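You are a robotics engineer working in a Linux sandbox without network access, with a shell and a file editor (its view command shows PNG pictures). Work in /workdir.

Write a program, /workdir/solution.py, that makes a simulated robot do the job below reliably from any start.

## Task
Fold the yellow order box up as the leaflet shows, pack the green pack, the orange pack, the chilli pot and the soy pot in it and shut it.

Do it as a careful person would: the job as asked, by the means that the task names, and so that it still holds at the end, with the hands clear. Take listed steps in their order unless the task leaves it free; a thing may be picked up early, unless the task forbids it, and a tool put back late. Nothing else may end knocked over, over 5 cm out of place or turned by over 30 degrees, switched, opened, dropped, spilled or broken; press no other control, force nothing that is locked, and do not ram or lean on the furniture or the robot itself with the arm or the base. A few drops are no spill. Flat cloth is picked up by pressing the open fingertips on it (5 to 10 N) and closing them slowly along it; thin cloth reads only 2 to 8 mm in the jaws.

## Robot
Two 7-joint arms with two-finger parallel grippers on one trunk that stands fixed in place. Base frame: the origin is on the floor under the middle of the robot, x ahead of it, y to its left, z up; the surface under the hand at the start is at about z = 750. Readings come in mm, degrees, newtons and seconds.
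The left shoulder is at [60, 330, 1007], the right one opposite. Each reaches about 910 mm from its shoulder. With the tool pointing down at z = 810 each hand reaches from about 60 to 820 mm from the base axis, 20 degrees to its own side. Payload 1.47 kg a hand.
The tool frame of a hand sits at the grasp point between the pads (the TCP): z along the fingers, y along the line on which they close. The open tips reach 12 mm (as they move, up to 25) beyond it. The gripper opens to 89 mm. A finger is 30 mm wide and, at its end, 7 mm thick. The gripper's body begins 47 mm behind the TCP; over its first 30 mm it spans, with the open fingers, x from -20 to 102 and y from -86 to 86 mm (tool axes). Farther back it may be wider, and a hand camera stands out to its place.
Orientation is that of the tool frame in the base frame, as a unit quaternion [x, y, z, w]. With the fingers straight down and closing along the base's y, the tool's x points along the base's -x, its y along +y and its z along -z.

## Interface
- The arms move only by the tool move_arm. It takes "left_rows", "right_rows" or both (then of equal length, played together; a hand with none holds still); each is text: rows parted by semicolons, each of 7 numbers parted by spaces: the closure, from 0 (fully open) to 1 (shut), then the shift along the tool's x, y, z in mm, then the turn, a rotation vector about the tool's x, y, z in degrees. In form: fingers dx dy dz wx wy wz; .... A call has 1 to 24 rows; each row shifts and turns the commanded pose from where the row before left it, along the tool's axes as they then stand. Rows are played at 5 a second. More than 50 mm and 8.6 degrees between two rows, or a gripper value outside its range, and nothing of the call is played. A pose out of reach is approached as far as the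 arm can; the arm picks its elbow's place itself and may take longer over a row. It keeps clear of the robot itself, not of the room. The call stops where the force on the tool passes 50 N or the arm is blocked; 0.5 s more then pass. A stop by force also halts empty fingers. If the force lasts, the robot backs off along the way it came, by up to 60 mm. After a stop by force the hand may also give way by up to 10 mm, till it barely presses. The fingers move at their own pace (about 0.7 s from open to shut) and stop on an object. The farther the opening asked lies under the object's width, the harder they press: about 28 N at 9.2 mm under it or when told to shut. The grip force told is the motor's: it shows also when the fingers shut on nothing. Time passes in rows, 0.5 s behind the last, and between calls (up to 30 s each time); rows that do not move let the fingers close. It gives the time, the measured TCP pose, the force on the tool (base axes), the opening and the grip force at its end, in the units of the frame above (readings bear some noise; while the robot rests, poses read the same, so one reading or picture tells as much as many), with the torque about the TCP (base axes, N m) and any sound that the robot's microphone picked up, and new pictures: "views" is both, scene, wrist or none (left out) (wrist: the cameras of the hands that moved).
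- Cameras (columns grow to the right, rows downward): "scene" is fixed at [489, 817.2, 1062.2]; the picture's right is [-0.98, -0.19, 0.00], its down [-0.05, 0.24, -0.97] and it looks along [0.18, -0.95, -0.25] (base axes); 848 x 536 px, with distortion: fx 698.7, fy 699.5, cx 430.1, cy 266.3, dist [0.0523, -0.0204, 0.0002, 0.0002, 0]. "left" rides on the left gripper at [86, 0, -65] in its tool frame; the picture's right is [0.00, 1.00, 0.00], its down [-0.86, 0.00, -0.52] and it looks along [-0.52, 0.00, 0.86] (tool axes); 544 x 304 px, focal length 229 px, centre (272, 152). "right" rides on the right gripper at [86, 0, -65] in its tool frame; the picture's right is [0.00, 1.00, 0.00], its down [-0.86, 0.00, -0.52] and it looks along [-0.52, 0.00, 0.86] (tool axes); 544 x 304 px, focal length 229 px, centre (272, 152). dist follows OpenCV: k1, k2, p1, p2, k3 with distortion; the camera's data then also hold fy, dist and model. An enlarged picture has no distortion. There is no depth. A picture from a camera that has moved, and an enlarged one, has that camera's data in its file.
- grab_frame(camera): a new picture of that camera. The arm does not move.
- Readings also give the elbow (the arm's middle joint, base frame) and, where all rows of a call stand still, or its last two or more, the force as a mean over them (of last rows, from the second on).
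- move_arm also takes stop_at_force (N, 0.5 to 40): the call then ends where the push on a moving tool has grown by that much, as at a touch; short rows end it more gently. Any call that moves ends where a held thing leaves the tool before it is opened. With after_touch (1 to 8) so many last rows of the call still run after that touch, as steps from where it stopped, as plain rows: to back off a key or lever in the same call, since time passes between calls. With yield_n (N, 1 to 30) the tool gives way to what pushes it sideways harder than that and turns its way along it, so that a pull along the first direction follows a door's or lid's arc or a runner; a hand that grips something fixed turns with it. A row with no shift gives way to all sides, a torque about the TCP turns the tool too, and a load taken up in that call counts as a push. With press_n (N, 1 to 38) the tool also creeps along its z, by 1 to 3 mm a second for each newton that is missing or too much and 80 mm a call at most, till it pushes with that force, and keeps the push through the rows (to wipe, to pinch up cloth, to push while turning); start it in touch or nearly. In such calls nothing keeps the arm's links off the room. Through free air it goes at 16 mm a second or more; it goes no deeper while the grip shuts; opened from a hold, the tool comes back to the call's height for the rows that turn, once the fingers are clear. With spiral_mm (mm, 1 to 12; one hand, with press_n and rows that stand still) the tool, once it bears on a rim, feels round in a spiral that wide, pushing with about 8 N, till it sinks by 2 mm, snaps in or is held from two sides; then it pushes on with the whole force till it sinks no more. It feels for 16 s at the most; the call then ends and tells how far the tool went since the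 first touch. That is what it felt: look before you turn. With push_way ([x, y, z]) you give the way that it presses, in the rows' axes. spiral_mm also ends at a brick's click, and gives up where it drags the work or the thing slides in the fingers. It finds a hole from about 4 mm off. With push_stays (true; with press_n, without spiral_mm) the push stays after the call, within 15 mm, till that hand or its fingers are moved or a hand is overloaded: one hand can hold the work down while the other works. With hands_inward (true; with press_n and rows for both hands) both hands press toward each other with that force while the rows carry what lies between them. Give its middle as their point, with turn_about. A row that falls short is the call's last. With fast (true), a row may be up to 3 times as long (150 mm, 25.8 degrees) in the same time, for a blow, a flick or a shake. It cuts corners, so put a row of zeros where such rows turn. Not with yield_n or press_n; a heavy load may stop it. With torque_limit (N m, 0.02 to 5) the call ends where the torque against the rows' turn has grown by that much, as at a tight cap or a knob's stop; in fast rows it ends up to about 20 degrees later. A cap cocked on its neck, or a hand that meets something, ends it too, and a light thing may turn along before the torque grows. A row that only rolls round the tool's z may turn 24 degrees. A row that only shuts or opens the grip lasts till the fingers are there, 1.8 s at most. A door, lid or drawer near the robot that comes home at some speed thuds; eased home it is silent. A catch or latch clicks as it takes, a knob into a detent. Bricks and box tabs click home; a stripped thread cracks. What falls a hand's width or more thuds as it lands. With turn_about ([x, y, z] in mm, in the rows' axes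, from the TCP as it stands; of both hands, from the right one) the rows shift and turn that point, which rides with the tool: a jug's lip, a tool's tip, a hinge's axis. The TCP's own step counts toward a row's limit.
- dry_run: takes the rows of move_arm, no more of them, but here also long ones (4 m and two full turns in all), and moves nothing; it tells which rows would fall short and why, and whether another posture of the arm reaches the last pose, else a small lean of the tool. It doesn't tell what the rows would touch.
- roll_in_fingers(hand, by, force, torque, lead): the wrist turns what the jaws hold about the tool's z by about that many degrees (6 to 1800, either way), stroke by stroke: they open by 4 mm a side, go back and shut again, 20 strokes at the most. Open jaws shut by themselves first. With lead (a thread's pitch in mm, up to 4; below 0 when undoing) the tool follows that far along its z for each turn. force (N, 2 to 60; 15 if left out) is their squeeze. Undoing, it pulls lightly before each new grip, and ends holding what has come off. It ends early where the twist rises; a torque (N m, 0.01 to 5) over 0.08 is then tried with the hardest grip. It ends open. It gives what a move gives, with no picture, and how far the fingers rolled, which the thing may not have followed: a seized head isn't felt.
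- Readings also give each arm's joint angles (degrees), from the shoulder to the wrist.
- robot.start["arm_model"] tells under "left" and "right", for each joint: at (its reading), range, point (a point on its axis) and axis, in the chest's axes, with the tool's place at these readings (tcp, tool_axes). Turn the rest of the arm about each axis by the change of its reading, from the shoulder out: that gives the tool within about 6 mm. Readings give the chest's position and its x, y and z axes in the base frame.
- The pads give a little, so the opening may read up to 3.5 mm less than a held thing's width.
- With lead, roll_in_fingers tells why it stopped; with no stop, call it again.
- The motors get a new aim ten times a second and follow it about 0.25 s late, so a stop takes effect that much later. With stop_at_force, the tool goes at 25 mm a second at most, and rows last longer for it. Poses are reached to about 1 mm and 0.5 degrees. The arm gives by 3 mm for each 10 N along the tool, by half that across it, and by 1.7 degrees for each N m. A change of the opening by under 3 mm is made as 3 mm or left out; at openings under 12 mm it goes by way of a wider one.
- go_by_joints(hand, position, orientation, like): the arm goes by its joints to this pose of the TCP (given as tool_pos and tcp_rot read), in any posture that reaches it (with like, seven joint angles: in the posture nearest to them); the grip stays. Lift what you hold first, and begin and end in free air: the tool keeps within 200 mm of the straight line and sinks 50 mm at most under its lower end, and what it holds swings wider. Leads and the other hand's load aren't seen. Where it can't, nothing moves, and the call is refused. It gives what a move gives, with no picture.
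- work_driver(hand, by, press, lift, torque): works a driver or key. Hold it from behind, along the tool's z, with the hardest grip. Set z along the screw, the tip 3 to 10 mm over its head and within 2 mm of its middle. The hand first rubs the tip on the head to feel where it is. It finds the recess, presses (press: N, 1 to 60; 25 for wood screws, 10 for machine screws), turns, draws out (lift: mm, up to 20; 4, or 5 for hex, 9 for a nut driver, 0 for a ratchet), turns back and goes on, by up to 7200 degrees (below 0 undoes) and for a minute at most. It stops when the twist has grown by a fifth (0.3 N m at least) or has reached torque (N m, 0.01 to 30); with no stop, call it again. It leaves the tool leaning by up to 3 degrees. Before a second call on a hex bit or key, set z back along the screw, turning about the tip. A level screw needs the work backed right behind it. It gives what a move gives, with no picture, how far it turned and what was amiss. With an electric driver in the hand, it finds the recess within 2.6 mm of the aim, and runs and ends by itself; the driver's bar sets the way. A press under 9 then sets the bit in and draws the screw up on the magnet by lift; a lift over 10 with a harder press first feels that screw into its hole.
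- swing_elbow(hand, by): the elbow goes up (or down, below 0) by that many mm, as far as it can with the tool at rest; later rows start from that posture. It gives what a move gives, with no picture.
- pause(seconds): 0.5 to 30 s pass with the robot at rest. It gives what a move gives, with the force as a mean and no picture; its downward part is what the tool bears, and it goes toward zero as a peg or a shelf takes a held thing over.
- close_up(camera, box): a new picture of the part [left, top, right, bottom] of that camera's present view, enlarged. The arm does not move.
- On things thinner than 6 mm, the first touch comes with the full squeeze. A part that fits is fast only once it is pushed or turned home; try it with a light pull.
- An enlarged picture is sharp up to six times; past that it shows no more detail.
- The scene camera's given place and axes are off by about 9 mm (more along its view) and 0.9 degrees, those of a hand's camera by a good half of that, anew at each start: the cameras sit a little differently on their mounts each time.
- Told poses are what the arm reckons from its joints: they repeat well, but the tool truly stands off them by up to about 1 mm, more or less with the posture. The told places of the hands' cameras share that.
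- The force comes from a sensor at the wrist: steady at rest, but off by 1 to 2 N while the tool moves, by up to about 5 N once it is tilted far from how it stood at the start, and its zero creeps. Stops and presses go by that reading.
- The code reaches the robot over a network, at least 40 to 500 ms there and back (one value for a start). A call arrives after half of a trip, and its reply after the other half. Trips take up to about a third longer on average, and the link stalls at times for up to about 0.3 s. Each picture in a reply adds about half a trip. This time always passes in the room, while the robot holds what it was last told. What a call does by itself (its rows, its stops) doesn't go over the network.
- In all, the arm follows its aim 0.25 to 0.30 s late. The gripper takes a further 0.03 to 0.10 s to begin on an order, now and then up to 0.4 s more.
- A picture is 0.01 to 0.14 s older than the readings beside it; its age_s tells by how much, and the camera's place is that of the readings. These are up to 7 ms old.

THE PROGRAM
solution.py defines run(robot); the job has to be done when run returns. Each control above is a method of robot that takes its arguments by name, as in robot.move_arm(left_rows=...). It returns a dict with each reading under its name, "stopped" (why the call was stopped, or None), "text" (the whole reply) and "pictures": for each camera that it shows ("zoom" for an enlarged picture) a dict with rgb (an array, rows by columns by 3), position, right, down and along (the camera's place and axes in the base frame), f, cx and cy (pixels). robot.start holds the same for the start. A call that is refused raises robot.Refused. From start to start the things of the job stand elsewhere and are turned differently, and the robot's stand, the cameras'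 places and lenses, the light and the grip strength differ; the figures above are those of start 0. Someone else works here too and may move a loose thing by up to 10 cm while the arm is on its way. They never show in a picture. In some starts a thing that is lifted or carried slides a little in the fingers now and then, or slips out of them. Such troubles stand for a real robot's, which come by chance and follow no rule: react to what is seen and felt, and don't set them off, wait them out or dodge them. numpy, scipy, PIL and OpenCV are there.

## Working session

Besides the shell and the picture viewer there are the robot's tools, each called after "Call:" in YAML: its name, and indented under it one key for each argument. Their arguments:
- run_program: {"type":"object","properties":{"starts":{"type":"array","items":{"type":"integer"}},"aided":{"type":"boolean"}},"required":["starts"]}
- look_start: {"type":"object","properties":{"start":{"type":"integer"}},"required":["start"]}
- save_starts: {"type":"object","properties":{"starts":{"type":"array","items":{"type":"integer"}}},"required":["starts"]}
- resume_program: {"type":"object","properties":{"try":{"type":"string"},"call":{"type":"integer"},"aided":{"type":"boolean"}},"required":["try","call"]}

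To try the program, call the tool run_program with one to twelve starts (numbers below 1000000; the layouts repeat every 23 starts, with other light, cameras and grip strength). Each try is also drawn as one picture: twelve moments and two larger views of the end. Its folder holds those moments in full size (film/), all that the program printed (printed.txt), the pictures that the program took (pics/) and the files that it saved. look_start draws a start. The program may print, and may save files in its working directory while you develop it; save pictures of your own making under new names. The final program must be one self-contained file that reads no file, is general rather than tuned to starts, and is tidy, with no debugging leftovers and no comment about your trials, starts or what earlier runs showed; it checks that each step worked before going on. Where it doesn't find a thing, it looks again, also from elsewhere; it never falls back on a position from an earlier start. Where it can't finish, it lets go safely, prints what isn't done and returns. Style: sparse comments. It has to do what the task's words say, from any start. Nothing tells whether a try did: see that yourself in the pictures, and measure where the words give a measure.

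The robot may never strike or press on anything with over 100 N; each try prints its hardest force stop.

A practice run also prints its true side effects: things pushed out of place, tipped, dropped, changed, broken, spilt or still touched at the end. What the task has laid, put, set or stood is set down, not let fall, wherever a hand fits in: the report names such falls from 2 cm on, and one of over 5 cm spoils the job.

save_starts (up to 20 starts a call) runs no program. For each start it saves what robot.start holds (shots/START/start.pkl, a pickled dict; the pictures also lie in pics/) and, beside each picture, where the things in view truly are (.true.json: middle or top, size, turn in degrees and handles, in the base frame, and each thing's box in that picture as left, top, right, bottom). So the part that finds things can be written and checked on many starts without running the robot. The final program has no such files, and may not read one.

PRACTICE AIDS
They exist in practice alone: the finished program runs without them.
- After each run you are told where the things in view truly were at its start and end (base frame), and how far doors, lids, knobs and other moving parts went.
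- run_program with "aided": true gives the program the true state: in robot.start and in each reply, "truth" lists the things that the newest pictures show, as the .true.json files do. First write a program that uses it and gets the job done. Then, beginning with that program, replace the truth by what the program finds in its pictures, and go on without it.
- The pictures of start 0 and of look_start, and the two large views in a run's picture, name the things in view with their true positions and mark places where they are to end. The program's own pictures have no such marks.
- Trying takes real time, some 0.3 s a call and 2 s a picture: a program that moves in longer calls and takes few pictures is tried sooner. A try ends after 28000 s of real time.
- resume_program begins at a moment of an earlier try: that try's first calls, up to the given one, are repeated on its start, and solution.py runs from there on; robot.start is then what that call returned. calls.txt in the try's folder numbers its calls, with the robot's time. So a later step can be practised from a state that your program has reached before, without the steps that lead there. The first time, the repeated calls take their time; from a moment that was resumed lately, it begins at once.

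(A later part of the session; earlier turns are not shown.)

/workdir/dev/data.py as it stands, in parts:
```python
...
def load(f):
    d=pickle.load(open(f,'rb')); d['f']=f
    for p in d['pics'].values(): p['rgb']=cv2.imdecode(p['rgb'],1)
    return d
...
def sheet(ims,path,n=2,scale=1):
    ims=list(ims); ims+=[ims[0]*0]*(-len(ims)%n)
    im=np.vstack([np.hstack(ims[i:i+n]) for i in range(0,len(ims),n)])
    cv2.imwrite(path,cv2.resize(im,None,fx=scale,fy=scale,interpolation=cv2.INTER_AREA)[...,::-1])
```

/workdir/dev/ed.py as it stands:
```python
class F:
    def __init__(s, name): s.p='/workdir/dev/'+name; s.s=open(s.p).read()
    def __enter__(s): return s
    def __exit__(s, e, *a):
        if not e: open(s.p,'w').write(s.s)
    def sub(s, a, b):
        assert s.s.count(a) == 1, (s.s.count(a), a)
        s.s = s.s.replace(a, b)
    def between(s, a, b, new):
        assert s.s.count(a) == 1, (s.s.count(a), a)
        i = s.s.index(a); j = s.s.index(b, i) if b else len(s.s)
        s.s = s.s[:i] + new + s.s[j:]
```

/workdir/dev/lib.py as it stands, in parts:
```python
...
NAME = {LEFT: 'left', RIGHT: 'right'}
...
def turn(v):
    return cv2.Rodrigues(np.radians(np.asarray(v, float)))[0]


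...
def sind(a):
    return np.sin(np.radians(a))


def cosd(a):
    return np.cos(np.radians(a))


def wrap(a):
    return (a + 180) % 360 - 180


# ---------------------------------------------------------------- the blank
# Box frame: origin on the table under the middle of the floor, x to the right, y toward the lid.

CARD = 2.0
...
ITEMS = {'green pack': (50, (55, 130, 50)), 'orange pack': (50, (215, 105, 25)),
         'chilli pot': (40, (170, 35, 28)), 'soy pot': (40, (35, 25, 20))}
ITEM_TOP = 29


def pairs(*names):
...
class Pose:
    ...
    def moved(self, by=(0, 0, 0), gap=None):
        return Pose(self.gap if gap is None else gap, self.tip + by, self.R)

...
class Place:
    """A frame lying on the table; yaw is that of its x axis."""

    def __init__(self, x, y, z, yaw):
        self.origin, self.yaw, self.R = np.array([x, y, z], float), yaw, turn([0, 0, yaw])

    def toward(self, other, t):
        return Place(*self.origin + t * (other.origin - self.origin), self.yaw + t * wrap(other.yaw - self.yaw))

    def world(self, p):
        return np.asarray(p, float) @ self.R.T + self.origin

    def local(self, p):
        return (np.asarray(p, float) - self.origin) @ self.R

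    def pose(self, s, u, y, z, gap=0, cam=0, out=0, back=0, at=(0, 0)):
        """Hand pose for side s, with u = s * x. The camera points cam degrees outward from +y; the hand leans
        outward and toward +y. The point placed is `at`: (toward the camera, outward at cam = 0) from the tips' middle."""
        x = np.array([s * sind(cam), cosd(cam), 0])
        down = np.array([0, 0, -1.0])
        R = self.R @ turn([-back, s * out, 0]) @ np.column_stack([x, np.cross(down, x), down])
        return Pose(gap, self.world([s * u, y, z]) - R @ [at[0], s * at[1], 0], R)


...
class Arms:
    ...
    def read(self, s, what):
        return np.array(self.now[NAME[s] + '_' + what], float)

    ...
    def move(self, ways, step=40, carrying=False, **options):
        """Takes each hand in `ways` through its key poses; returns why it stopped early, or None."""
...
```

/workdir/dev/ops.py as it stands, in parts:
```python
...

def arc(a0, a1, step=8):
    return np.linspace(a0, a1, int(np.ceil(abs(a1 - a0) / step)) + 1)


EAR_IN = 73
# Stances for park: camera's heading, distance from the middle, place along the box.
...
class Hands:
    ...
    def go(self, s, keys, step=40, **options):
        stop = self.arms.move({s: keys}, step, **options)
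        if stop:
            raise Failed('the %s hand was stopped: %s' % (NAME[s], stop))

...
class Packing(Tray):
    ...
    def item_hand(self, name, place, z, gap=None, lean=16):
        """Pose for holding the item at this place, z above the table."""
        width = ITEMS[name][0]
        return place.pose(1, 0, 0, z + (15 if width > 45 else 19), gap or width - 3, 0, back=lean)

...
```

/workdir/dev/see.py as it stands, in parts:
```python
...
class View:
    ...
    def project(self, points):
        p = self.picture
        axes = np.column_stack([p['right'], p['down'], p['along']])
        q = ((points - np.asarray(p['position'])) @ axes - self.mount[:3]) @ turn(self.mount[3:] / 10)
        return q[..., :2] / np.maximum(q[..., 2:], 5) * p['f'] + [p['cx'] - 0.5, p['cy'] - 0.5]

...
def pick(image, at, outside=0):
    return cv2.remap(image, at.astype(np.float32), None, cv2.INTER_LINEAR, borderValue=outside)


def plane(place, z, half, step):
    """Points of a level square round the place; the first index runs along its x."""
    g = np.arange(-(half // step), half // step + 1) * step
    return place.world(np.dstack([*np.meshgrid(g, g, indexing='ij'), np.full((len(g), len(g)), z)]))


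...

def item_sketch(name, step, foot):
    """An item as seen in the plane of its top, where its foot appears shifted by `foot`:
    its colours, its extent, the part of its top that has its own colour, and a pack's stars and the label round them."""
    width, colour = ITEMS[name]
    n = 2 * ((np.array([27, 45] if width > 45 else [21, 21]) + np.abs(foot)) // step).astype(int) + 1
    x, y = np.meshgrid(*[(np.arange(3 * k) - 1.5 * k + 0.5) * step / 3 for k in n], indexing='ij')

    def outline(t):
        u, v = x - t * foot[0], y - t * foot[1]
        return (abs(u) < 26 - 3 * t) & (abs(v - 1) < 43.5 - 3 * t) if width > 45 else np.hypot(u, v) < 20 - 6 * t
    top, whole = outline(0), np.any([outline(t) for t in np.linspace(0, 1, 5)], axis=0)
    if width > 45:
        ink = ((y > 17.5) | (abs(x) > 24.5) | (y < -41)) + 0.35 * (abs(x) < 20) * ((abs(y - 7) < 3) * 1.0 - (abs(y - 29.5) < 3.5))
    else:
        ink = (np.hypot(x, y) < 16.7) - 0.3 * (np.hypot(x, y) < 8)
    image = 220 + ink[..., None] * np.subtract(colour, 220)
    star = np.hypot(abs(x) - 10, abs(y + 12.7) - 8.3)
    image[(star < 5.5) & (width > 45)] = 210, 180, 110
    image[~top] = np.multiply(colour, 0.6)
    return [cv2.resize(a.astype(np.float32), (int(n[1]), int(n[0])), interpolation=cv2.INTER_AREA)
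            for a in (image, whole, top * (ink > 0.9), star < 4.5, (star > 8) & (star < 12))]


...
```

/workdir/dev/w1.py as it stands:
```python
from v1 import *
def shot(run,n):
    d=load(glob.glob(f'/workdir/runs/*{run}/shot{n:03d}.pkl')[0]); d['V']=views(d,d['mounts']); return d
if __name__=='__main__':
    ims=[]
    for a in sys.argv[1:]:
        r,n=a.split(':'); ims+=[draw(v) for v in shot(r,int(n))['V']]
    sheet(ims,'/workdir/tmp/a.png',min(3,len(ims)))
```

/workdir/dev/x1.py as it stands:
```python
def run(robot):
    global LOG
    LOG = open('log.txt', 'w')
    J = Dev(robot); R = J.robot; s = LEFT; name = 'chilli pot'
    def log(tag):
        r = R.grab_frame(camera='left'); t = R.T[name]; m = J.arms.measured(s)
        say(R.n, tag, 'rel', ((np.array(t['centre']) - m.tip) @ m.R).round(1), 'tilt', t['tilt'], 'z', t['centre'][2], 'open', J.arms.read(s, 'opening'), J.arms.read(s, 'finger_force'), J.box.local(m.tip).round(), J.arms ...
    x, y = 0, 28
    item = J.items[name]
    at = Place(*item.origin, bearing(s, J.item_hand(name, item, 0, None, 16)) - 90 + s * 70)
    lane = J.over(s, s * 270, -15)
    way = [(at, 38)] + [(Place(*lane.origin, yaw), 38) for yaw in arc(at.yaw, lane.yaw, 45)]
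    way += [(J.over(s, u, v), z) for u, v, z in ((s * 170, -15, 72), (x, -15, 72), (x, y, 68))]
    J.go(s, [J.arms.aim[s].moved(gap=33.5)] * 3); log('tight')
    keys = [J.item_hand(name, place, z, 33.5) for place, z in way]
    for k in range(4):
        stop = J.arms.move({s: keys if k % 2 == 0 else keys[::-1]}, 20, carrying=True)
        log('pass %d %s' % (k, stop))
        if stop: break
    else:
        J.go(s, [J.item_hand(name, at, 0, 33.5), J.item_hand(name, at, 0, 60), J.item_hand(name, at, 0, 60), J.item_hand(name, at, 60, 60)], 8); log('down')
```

```bash
cd /workdir && python - <<'E'
s=open('dev/x1.py').read()
i=s.index("    J.go(s, [J.arms.aim[s].moved(gap=33.5)]")
s=s[:i]+'''    a = J.arms.aim[s]
    J.go(s, [a.moved(gap=52)] * 2 + [a.moved([0, 0, -12], gap=52)] * 2 + [a.moved([0, 0, -12], gap=35)] * 3, 10); log('deep')
    keys = [J.item_hand(name, place, z - 12, 35) for place, z in way]
    for k in range(4):
        stop = J.arms.move({s: keys if k % 2 == 0 else keys[::-1]}, 20, carrying=True)
        log('pass %d %s' % (k, stop))
        if stop: break
    else:
        J.go(s, [J.item_hand(name, at, -6, 35), J.item_hand(name, at, -6, 60), J.item_hand(name, at, -6, 60), J.item_hand(name, at, 60, 60)], 8); log('down')
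'''
open('dev/x1.py','w').write(s)
E
./mkdev dev/state.py dev/x1.py
```

```text
(no output)
```

Call:
resume_program:
  try: "039_start20"
  call: 350
  aided: true

```text
start 20: the program ran to its end; ended at 864 s after 16 calls; force stops 0; side effects: none; picture: runs/044_start20/film.png
truly, at the start (base frame, mm): yellow order box middle [457.0, -72.0, 751.0], turned -111.0 degrees; green pack middle [479.0, 317.0, 764.0], turned -115.0 degrees; yellow order box inside top [461.0, -73.0, 752.0], turned -111.0 degrees; orange pack middle [502.0, -327.0, 764.0], turned -71.0 degrees; chilli pot middle [630.0, 297.0, 764.0], turned -119.0 degrees; soy pot middle [641.0, -343.0, 764.0], turned -115.0 degrees; yellow order box left front ear middle [420.0, 73.0, 751.0], turned to -0.0 degrees (shut 90.0, open 0.0); yellow order box left inner wall middle [524.0, 104.0, 751.0], turned to 0.0 degrees (shut 90.0, open 0.0); yellow order box right back ear middle [493.0, -216.0, 751.0], turned to 0.0 degrees (shut 90.0, open 0.0); yellow order box left wall top middle [513.0, 76.0, 751.0], turned to 0.0 degrees (shut 90.0, open 0.0); yellow order box right inner wall middle [390.0, -247.0, 751.0], turned to 0.0 degrees (shut 90.0, open 0.0); yellow order box right wall top middle [401.0, -219.0, 751.0], turned to 0.0 degrees (shut 90.0, open 0.0); yellow order box right outer wall middle [412.0, -190.0, 751.0], turned to -0.0 degrees (shut 90.0, open 0.0); yellow order box left outer wall middle [502.0, 47.0, 751.0], turned to -0.0 degrees (shut 90.0, open 0.0); yellow order box right lid wing middle [581.0, -238.0, 751.0], turned to 0.0 degrees (shut 90.0, open 0.0); yellow order box right front ear middle [334.0, -155.0, 751.0], turned to -0.0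 degrees (shut 90.0, open 0.0)
truly, at the end (base frame, mm): yellow order box middle [474.0, -13.0, 751.0], turned -91.0 degrees; green pack middle [479.0, 42.0, 766.0], turned 90.0 degrees; orange pack middle [478.0, -70.0, 766.0], turned 89.0 degrees; chilli pot middle [707.0, 263.0, 764.0], turned -115.0 degrees; soy pot middle [641.0, -343.0, 764.0], turned -115.0 degrees; yellow order box right lid wing middle [532.0, -125.0, 867.0], turned to 0.1 degrees (shut 90.0, open 0.0); yellow order box right wall top middle [473.0, -109.0, 808.0], turned to 87.0 degrees (shut 90.0, open 0.0); yellow order box right front ear middle [440.0, -109.0, 778.0], turned to 89.5 degrees (shut 90.0, open 0.0); yellow order box right inner wall middle [473.0, -106.0, 780.0], turned to 92.3 degrees (shut 90.0, open 0.0); yellow order box right back ear middle [506.0, -110.0, 778.0], turned to 89.5 degrees (shut 90.0, open 0.0); yellow order box left lid wing middle [536.0, 97.0, 867.0], turned to 0.0 degrees (shut 90.0, open 0.0); yellow order box lid middle [534.0, -14.0, 865.0], turned to 0.7 degrees (shut 90.0, open 0.0); yellow order box tuck flap middle [534.0, -14.0, 948.0], turned to 0.5 degrees (shut 90.0, open 0.0); yellow order box front wall middle [416.0, -12.0, 779.0], turned to 89.1 degrees (shut 90.0, open 0.0); yellow order box left wall top middle [476.0, 83.0, 808.0], turned to 95.6 degrees (shut 90.0, open 0.0); yellow order box left outer wall middle [476.0, 86.0, 780.0], turned to 89.5 degrees (shut 90.0, open 0.0)
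truly, parts that move: yellow order box left front ear turns from 90 (shut) to 0 (open) degrees: -0 at the start, -0 to -0 on the way, -0 at the end; yellow order box left inner wall turns from 90 (shut) to 0 (open) degrees: 0 at the start, 0 to 83.7 on the way, 83.7 at the end; yellow order box right back ear turns from 90 (shut) to 0 (open) degrees: 0 at the start, 0 to 89.5 on the way, 89.5 at the end; yellow order box left wall top turns from 90 (shut) to 0 (open) degrees: 0 at the start, 0 to 95.6 on the way, 95.6 at the end; yellow order box right inner wall turns from 90 (shut) to 0 (open) degrees: 0 at the start, 0 to 92.3 on the way, 92.3 at the end; yellow order box right wall top turns from 90 (shut) to 0 (open) degrees: 0 at the start, 0 to 87 on the way, 87 at the end; yellow order box right outer wall turns from 90 (shut) to 0 (open) degrees: -0 at the start, -0 to 89.5 on the way, 89.5 at the end; yellow order box left outer wall turns from 90 (shut) to 0 (open) degrees: -0 at the start, -0 to 89.5 on the way, 89.5 at the end
```

```bash
cd /workdir && cat runs/044_start20/log.txt | cut -c1-230
```

```text
352 deep rel [-1.8 -0.3 -8.5] tilt 0 z 766.0 open 38.6 6.4 [-279.  230.    8.] 821.0
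355 pass 0 None rel [-1.4  0.7 -9. ] tilt 1 z 834.0 open 38.6 6.7 [-0. 29. 75.] 830.7
358 pass 1 None rel [-2.2 -0.4 -8.8] tilt 0 z 805.0 open 38.6 6.6 [-279.  230.   46.] 840.3
361 pass 2 None rel [-2.1  0.8 -8.8] tilt 1 z 835.0 open 38.6 6.4 [-1. 29. 76.] 849.7
364 pass 3 None rel [-2.4 -0.1 -8.6] tilt 0 z 805.0 open 38.6 6.7 [-279.  231.   47.] 859.2
366 down rel [18.   1.9 63.4] tilt 0 z 764.0 open 60.5 0.0 [-279.  231.   80.] 863.8
```

```bash
cd /workdir/dev; cat data.py | head -30; cat w2.py; cat > w9.py <<'E'
from w1 import *
ims=[]
for r,n,name in [('039_start3',394,'soy pot'),('039_start3',398,'soy pot'),('039_start3',402,'soy pot'),('039_start3',377,'soy pot'),('039_start20',365,'chilli pot'),('039_start20',346,'chilli pot'),('039_start3',356,'chilli pot')]:
    d=shot(r,n)
    for v in d['V']:
        u=v.project(np.array(d['T'][name]['centre'])); k=np.linalg.norm(np.array(d['T'][name]['centre'])-v.picture['position']); h=int(229*45/k)
        if not(h<u[0]<544-h and h<u[1]<304-h): continue
        ims.append(cv2.resize(np.clip(v.rgb[int(u[1])-h:int(u[1])+h,int(u[0])-h:int(u[0])+h],0,255).astype(np.uint8),(240,240),interpolation=cv2.INTER_CUBIC))
sheet(ims,'/workdir/tmp/a.png',4)
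E
python w9.py
```

```text
import pickle,glob,cv2,numpy as np
def load(f):
    d=pickle.load(open(f,'rb')); d['f']=f
    for p in d['pics'].values(): p['rgb']=cv2.imdecode(p['rgb'],1)
    return d
def shots(pat,tags=None):
    for f in sorted(glob.glob(f'/workdir/runs/{pat}/shot*.pkl')):
        d=load(f)
        if tags is None or d['tag'] in tags: yield d
def sheet(ims,path,n=2,scale=1):
    ims=list(ims); ims+=[ims[0]*0]*(-len(ims)%n)
    im=np.vstack([np.hstack(ims[i:i+n]) for i in range(0,len(ims),n)])
    cv2.imwrite(path,cv2.resize(im,None,fx=scale,fy=scale,interpolation=cv2.INTER_AREA)[...,::-1])
from w1 import *
import re,os
from multiprocessing import Pool
def one(r):
    seen=set(); out=[]; t0=time.time()
    for l in open(r+'/log.txt'):
        m=re.match(r'(\d+) spot (\w+ \w+) ([\d.]+)',l)
        if not m or int(m[1])>390 or KIND not in m[2]: continue
        k,n=int(m[1]),m[2]
        if not os.path.exists(r+'/shot%03d.pkl'%k) : continue
        d=shot(r.split('/')[-1],k); T=d['T'].get(n)
        if not T: continue
        boxed=T['centre'][2]>765; key=(n,round(float(m[3]),1),boxed,len(d['V']))
        if key in seen: continue
        seen.add(key)
        a=([*d['box'][:2],d['box'][2]+2],90) if boxed else ([560,0,d['box'][2]],560) if len(d['V'])>1 else ([*T['centre'][:2],d['box'][2]],150)
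        sc,p=max((find_item(v,n,*a,not boxed) for v in d['V']),key=lambda m:m[0])
        out.append((n[0].upper() if boxed else n[0],k,float(m[3])*100,float(sc)*100,int(np.linalg.norm(p.origin[:2]-T['centre'][:2]))))
    return r[-8:]+' %ds '%(time.time()-t0)+' '.join('%s%d:%d>%d/%d'%o for o in out)
KIND=sys.argv[1]
with Pool(2) as P: print('\n'.join(P.map(one,[r for run in sys.argv[2:] for r in sorted(glob.glob(f'/workdir/runs/{run}*'))])))
```

View /workdir/tmp/a.png

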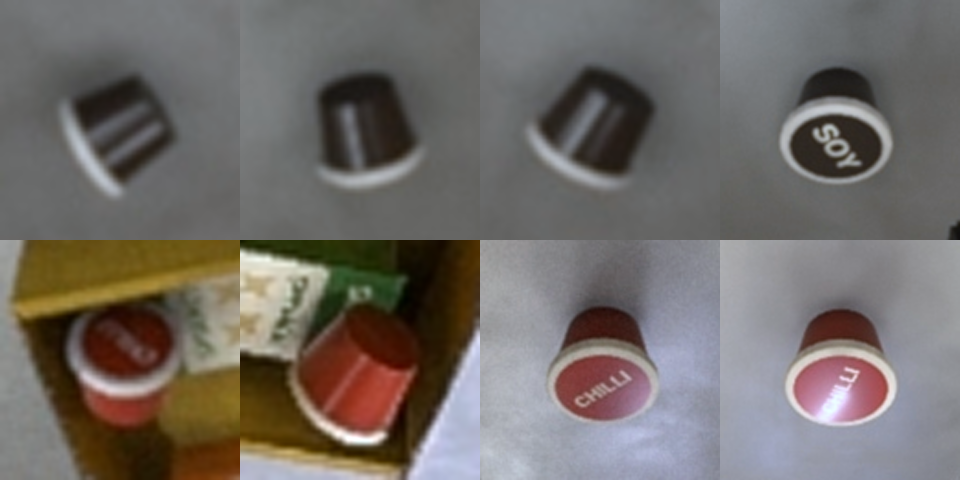

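```bash
cd /workdir/dev && mkdir -p ../bak7 && cp lib.py see.py ops.py job.py ../bak7/ && python - <<'E'
from ed import F
with F('lib.py') as f:
    f.sub('''    """A frame lying on the table; yaw is that of its x axis."""

    def __init__(self, x, y, z, yaw):
        self.origin, self.yaw, self.R = np.array([x, y, z], float), yaw, turn([0, 0, yaw])
''','''    """A level frame; yaw is that of its x axis. A pot that lies there is tipped toward its y by `tilt`."""

    def __init__(self, x, y, z, yaw, tilt=0):
        self.origin, self.yaw, self.tilt, self.R = np.array([x, y, z], float), yaw, tilt, turn([0, 0, yaw])
''')
    f.sub("ITEM_TOP = 29\n","ITEM_TOP = 29\nON_SIDE, UPSIDE_DOWN = 79, 180\n")
with F('see.py') as f:
    f.between('def item_sketch(', None, '''def pack_sketch(colour, x, y, foot):
    """Colours, extent and plain-coloured part of a pack, its stars and the label round them."""
    def outline(t):
        return (abs(x - t * foot[0]) < 26 - 3 * t) & (abs(y - t * foot[1] - 1) < 43.5 - 3 * t)
    top, whole = outline(0), np.any([outline(t) for t in np.linspace(0, 1, 5)], axis=0)
    ink = ((y > 17.5) | (abs(x) > 24.5) | (y < -41)) + 0.35 * (abs(x) < 20) * ((abs(y - 7) < 3) * 1.0 - (abs(y - 29.5) < 3.5))
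    image = 220 + ink[..., None] * np.subtract(colour, 220)
    star = np.hypot(abs(x) - 10, abs(y + 12.7) - 8.3)
    image[star < 5.5] = 210, 180, 110
    image[~top] = np.multiply(colour, 0.6)
    return image, whole, top * (ink > 0.9), star < 4.5, (star > 8) & (star < 12)


def pot_sketch(colour, x, y, foot):
    """Colours, extent and plain-coloured part of an upright pot."""
    whole = np.any([np.hypot(x - t * foot[0], y - t * foot[1]) < 20 - 6 * t for t in np.linspace(0, 1, 5)], axis=0)
    r = np.hypot(x, y)
    ink = (r < 16.7) - 0.3 * (r < 8)
    image = 220 + ink[..., None] * np.subtract(colour, 220)
    image[r >= 20] = np.multiply(colour, 0.6)
    return image, whole, ink > 0.9


def tipped_sketch(colour, x, y, eye, tilt, ground):
    """The same for a tipped pot, with a margin of the ground round it."""
    R, middle = turn([-tilt, 0, 0]), np.array([0, 0, 17.5 if tilt == ON_SIDE else 14.5])
    ring = np.array([[cosd(a), sind(a), 0] for a in range(0, 360, 15)])

    def covered(*discs):
        points = np.vstack([radius * ring + [0, 0, height] for radius, height in discs]) @ R.T + middle - eye
        at = eye[:2] + points[:, :2] * (ITEM_TOP - eye[2]) / points[:, 2:]
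        at = (at - [x[0, 0], y[0, 0]]) / (x[1, 0] - x[0, 0])
        return cv2.fillConvexPoly(np.zeros(x.shape, np.uint8), cv2.convexHull(np.int32(np.round(at[:, ::-1]))), 1) > 0
    cup, lid = covered((13.5, -14.5), (18.5, 11.5)), covered((20, 11.5), (20, 14.5))
    above_lid = (eye - middle) @ R[:, 2] > 13
    ink = cup & ~lid | covered((16.7, 14.5)) if above_lid else cup
    image = np.where(ink[..., None], np.multiply(colour, 0.8), np.where(lid[..., None], 220, ground))
    return image, covered((13.5 + MARGIN, -14.5 - MARGIN), (20 + MARGIN, 14.5 + MARGIN)), ink


MARGIN = 4


def match_item(view, name, place, half, step, sides):
    """Best match of the item, lying like the place, in a square round it. Picture and sketch are laid
    into the plane of an upright item's top, where its foot appears shifted toward the camera."""
    def mean(values, weights):
        return cv2.filter2D(values, -1, weights / weights.sum(), borderType=cv2.BORDER_CONSTANT)

    def damp_glare(rgb):
        return rgb - 0.6 * rgb.mean(axis=2, keepdims=True)
    (width, colour), eye = ITEMS[name], place.local(view.picture['position'])
    foot = eye[:2] * ITEM_TOP / eye[2] * sides
    n = 2 * ((np.array([27, 45] if width > 45 else [28, 28] if place.tilt else [21, 21]) + np.abs(foot)) // step).astype(int) + 1
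    x, y = np.meshgrid(*[(np.arange(3 * k) - 1.5 * k + 0.5) * step / 3 for k in n], indexing='ij')
    grid = plane(place, ITEM_TOP, half + step * max(n) / 2, step)
    at = view.project(grid)
    rgb = pick(view.rgb, at)
    if place.tilt:
        sketch = tipped_sketch(colour, x, y, eye, place.tilt, np.median(rgb, axis=(0, 1)))
    else:
        sketch = (pack_sketch if width > 45 else pot_sketch)(colour, x, y, foot)
    image, whole, ink, *stars = [cv2.resize(np.float32(a), (int(n[1]), int(n[0])), interpolation=cv2.INTER_AREA) for a in sketch]
    image, seen = damp_glare(image), damp_glare(rgb)
    image = (image - np.average(image.reshape(-1, 3), axis=0, weights=whole.ravel())) * whole[..., None]
    together = sum(cv2.filter2D(seen[..., c], -1, image[..., c]) for c in range(3)) / np.sqrt((image ** 2).sum() * whole.sum())
    spread = np.sqrt(np.maximum(mean((seen ** 2).sum(axis=2), whole) - (mean(seen, whole) ** 2).sum(axis=2), 0) + 40)
    own, red = colour[0] - colour[1], mean(rgb[..., 0] - rgb[..., 1], ink)
    fits = red / own > 0.1 if abs(own) > 50 else abs(red) < 18
    fits &= (mean(np.float32(pick(view.hidden, at, 1)), whole) < 0.1) & (mean(pick(view.yellow, at), ink) < 0.3)
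    if stars:
        tan = (rgb[..., 0] - rgb[..., 2]) / (rgb.sum(axis=2) + 30)
        fits = fits * np.clip(0.6 + 12 * (mean(tan, stars[0]) - mean(tan, stars[1])), 0.6, 1)
    score = together / spread * fits * (np.linalg.norm(grid[..., :2] - place.origin[:2], axis=2) <= half)
    i = np.unravel_index(score.argmax(), score.shape)
    return score[i], Place(*grid[i][:2], place.origin[2], place.yaw, place.tilt)


def find_item(view, name, around, half, sides=True, tilt=0):
    """Score and place of the item's best match within `half` of a point; in the box its sides do not show."""
    def best(places, turns, half, step):
        matches = [match_item(view, name, Place(*place.origin, place.yaw + by, tilt), half, step, sides)
                   for place in places for by in (turns if len(yaws) > 1 else [0])]
        return max(matches, key=lambda match: match[0])
    pack = ITEMS[name][0] > 45
    yaws = range(0, 360, 20 if pack or tilt == ON_SIDE else 360)
    if tilt:
        tiles = [np.add(around, [x, y, 0]) for x in arc(-half, half, 70) for y in arc(-half, half, 70) if np.hypot(x, y) < half]
        rough = [match_item(view, name, Place(*tile, yaw, tilt), 50, 2.5, True) for tile in tiles for yaw in yaws]
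    else:
        rough = [match_item(view, name, Place(*around, yaw), half, 3 if pack else 2.5, False) for yaw in yaws]
    _, place = best([place for _, place in sorted(rough, key=lambda match: -match[0])[:8]], (-7, 0, 7), 10 if pack else 24, 2)
    return best([place], range(-6, 7, 2), 4, 1)
''')
with F('ops.py') as f:
    f.sub('''def arc(a0, a1, step=8):
    return np.linspace(a0, a1, int(np.ceil(abs(a1 - a0) / step)) + 1)


''','')
with F('lib.py') as f:
    f.sub('''    return (a + 180) % 360 - 180
''','''    return (a + 180) % 360 - 180


def arc(a0, a1, step=8):
    return np.linspace(a0, a1, int(np.ceil(abs(a1 - a0) / step)) + 1)
''')
E
cat > w10.py <<'E'
from w1 import *
import v1
def test(r,n,name,half=150):
    d=shot(r,n); T=d['T'][name]; c=np.array(T['centre']); z0=d['box'][2]; lv=(c[2]-z0>30)*31
    boxed=np.linalg.norm(c[:2]-d['box'][:2])<100
    out=[]
    t0=time.time()
    for v in d['V']:
        row=[]
        for level in ([2,31] if boxed else [0]):
            for tilt in (0,79,180):
                a=[*d['box'][:2],z0+level] if boxed else [c[0]+30,c[1]-20,z0]
                sc,p=find_item(v,name,a,90 if boxed else half,not boxed or tilt>0,tilt)
                row.append('%d/%d:%.2f e%d%s'%(level,tilt,sc,np.linalg.norm(p.origin[:2]-c[:2]),' y%d'%p.yaw if tilt==79 else ''))
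        print(r,n,name[:3],'T',T['tilt'],lv,NAME[v.s][0],'|'.join(row),'%.1fs'%(time.time()-t0))
if __name__=='__main__':
  for m in (4,):
    v1.MARGIN=m
    for a in [('039_start3',394,'soy pot'),('039_start3',398,'soy pot'),('039_start3',402,'soy pot'),('039_start3',377,'soy pot'),('039_start20',365,'chilli pot'),('039_start20',346,'chilli pot'),('039_start3',374,'chilli pot')]: test(*a)
E
python w10.py
```

```text
039_start3 394 soy T 79 0 l 0/0:0.00 e525|0/79:0.00 e629 y-13|0/180:0.00 e635 4.5s
039_start3 394 soy T 79 0 r 0/0:0.40 e7|0/79:0.76 e0 y167|0/180:0.47 e0 7.7s
039_start3 398 soy T 79 0 l 0/0:0.00 e515|0/79:0.00 e624 y-13|0/180:0.00 e620 4.2s
039_start3 398 soy T 79 0 r 0/0:0.39 e1|0/79:0.79 e0 y165|0/180:0.56 e1 7.3s
039_start3 402 soy T 79 0 l 0/0:0.00 e521|0/79:0.00 e633 y-13|0/180:0.00 e631 4.4s
039_start3 402 soy T 79 0 r 0/0:0.33 e1|0/79:0.77 e0 y165|0/180:0.52 e0 7.4s
039_start3 377 soy T 0 0 r 0/0:0.72 e1|0/79:0.54 e19 y346|0/180:0.45 e23 3.4s
039_start20 365 chi T 79 31 l 2/0:0.56 e6|2/79:0.48 e68 y91|2/180:0.37 e74|31/0:0.58 e18|31/79:0.55 e4 y346|31/180:0.35 e47 2.2s
039_start20 365 chi T 79 31 r 2/0:0.23 e26|2/79:0.46 e34 y73|2/180:0.33 e37|31/0:0.31 e3|31/79:0.51 e22 y73|31/180:0.42 e5 4.6s
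039_start20 346 chi T 0 0 l 0/0:0.68 e0|0/79:0.69 e1 y19|0/180:0.55 e3 3.1s
039_start3 374 chi T 0 0 l 2/0:0.77 e1|2/79:0.41 e20 y-6|2/180:0.41 e26|31/0:0.44 e27|31/79:0.33 e4 y175|31/180:0.31 e0 2.3s
039_start3 374 chi T 0 0 r 2/0:0.75 e2|2/79:0.39 e21 y189|2/180:0.33 e27|31/0:0.46 e26|31/79:0.31 e15 y49|31/180:0.25 e17 4.6s
```

```bash
cd /workdir/dev && cp ../bak7/see.py see.py && cat >> see.py <<'E'


def pot_masks(eye, tilt, step):
    """A tipped pot as seen in the plane of an upright one's top: its coloured parts, its white ones and a margin."""
    R, middle = turn([-tilt, 0, 0]), np.array([0, 0, 17.5 if tilt == ON_SIDE else 14.5])
    ring, n = np.array([[cosd(a), sind(a), 0] for a in range(0, 360, 15)]), 2 * int(50 // step) + 1

    def covered(*discs):
        rays = np.vstack([radius * ring + [0, 0, height] for radius, height in discs]) @ R.T + middle - eye
        at = (eye[:2] + rays[:, :2] * (ITEM_TOP - eye[2]) / rays[:, 2:]) * 3 / step + 3 * n // 2
        return cv2.fillConvexPoly(np.zeros((3 * n, 3 * n), np.uint8), cv2.convexHull(np.int32(np.round(at[:, ::-1]))), 1) > 0
    cup, lid = covered((13, -14.5), (18, 11.5)), covered((20, 11.5), (20, 14.5))
    ink = cup & ~lid | covered((16.3, 14.5)) if (eye - middle) @ R[:, 2] > 13 else cup
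    masks = ink, lid & ~ink, covered((18, -19.5), (25, 19.5)) & ~cup & ~lid
    return [cv2.resize(np.float32(mask), (n, n), interpolation=cv2.INTER_AREA) / max(mask.sum() / 9, 1) for mask in masks]


def find_fallen_pot(views, name, arounds, half):
    """Score and place of a pot that may lie any way up, within `half` of one of the points."""
    def features(view):
        r, g, b = cv2.split(view.rgb)
        own = 2.5 * (r - g - 1.5 * (g - b)) / (r + 20) if name == 'chilli pot' else 1.7 - (r + 2 * np.maximum(g - b, 0)) / 70
        return np.clip(np.dstack([own, view.rgb.min(axis=2) / 180]), 0, 1) * (view.hidden == 0)[..., None]

    def match(place, half, step):
        grid, scores = plane(place, ITEM_TOP, half + 40, step), []
        for view, image in zip(views, images):
            ink, lid, margin = pot_masks(place.local(view.picture['position']), place.tilt, step)
            own, white = cv2.split(pick(image, view.project(grid), (np.nan,) * 2))
            seen = np.isfinite(own)
            scores.append(cv2.erode(np.uint8(seen), np.ones((int(44 // step) | 1,) * 2, np.uint8))
                          * (cv2.filter2D(np.nan_to_num(own), -1, ink - 0.8 * margin - 0.2 * lid)
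                             + cv2.filter2D(np.nan_to_num(white), -1, 0.6 * lid - 0.3 * ink - 0.3 * margin)))
        score = (np.max(scores, axis=0) + np.mean(scores, axis=0)) / 2 * (np.linalg.norm(grid[..., :2] - place.origin[:2], axis=2) <= half)
        i = np.unravel_index(score.argmax(), score.shape)
        return score[i], Place(*grid[i][:2], place.origin[2], place.yaw, place.tilt)

    def best(matches, n):
        return sorted(matches, key=lambda match: -match[0])[:n]
    images = [np.float32(features(view)) for view in views]
    tiles = [np.add(around, [x, y, 0]) for around in arounds for x in arc(-half, half, 70) for y in arc(-half, half, 70)
             if np.hypot(x, y) < half]
    poses = [(0, 0), (0, UPSIDE_DOWN)] + [(yaw, ON_SIDE) for yaw in range(0, 360, 20)]
    rough = best([match(Place(*tile, *pose), 50, 3) for tile in tiles for pose in poses], 30)
    return best([match(Place(*place.origin, place.yaw + by, place.tilt), 8, 1) for _, place in rough for by in (-7, 0, 7)], 1)[0]
E
cat > w10.py <<'E'
from w1 import *
import v1
def test(r,n,name,half=150):
    d=shot(r,n); T=d['T'][name]; c=np.array(T['centre']); z0=d['box'][2]; lv=(c[2]-z0>30)*31
    boxed=np.linalg.norm(c[:2]-d['box'][:2])<100
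    t0=time.time()
    box=[[*d['box'][:2],z0+l] for l in (2,31)]
    A=box if boxed else [[c[0]+30,c[1]-20,z0]]
    sc,p=find_fallen_pot(d['V'],name,A,90 if boxed else half)
    sc2,p2=find_fallen_pot(d['V'],name,[[d['box'][0],300*np.sign(c[1]),z0]] if boxed else box,150 if boxed else 90)
    print(r,n,name[:3],len(d['V']),'T',T['tilt'],lv,'-> %.2f tilt %d lv %d e%d y%d'%(sc,p.tilt,p.origin[2]-z0,np.linalg.norm(p.origin[:2]-c[:2]),p.yaw),'else %.2f e%d'%(sc2,np.linalg.norm(p2.origin[:2]-c[:2])),'%.1fs'%(time.time()-t0))
if __name__=='__main__':
    for a in [('039_start3',394,'soy pot'),('039_start3',398,'soy pot'),('039_start3',402,'soy pot'),('039_start3',377,'soy pot'),('039_start20',365,'chilli pot'),('039_start20',346,'chilli pot'),('039_start3',374,'chilli pot')]: test(*a)
E
python w10.py; python - <<'E'
import sys; sys.path.insert(0,'/workdir/dev')
from data import *
o=[]
for r in sorted(glob.glob('/workdir/runs/03[6-9]*')):
    f=sorted(glob.glob(r+'/shot*.pkl'))[3]; d=load(f); o.append(r.split('start')[1]+':'+','.join('%d'%x for x in np.median(d['pics']['left']['rgb'][10:70,200:340].reshape(-1,3),axis=0)))
print(' '.join(o))
E
```

```text
039_start3 394 soy 2 T 79 0 -> 0.51 tilt 79 lv 0 e0 y160 else 0.19 e313 3.4s
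039_start3 398 soy 2 T 79 0 -> 0.58 tilt 79 lv 0 e0 y160 else 0.30 e423 3.2s
039_start3 402 soy 2 T 79 0 -> 0.55 tilt 79 lv 0 e1 y167 else 0.00 e291 3.3s
039_start3 377 soy 1 T 0 0 -> 0.68 tilt 0 lv 0 e1 y7 else 0.00 e315 1.7s
039_start20 365 chi 2 T 79 31 -> 0.82 tilt 79 lv 31 e0 y340 else 0.29 e193 3.2s
039_start20 346 chi 1 T 0 0 -> 0.64 tilt 0 lv 0 e0 y0 else 0.00 e597 1.8s
039_start3 374 chi 2 T 0 0 -> 0.65 tilt 0 lv 2 e0 y0 else 0.19 e182 3.4s
0:168,159,153 16:159,156,141 19:165,166,153 21:196,170,158 7:168,166,157 1:130,131,113 2:173,176,168 21:177,155,145 4:155,165,166 5:161,160,146 6:178,176,171 7:179,177,168 8:124,134,134 10:177,174,163 11:153,143,127 12:166,156,147 13:143,139,134 14:152,152,147 15:138,133,124 21:182,161,150 7:175,173,164 8:113,123,123 9:132,132,130 17:144,140,124 18:153,157,148 20:161,156,143 22:135,136,137 25:153,148,141 3:186,173,153 35:175,171,163 37:157,145,127
```

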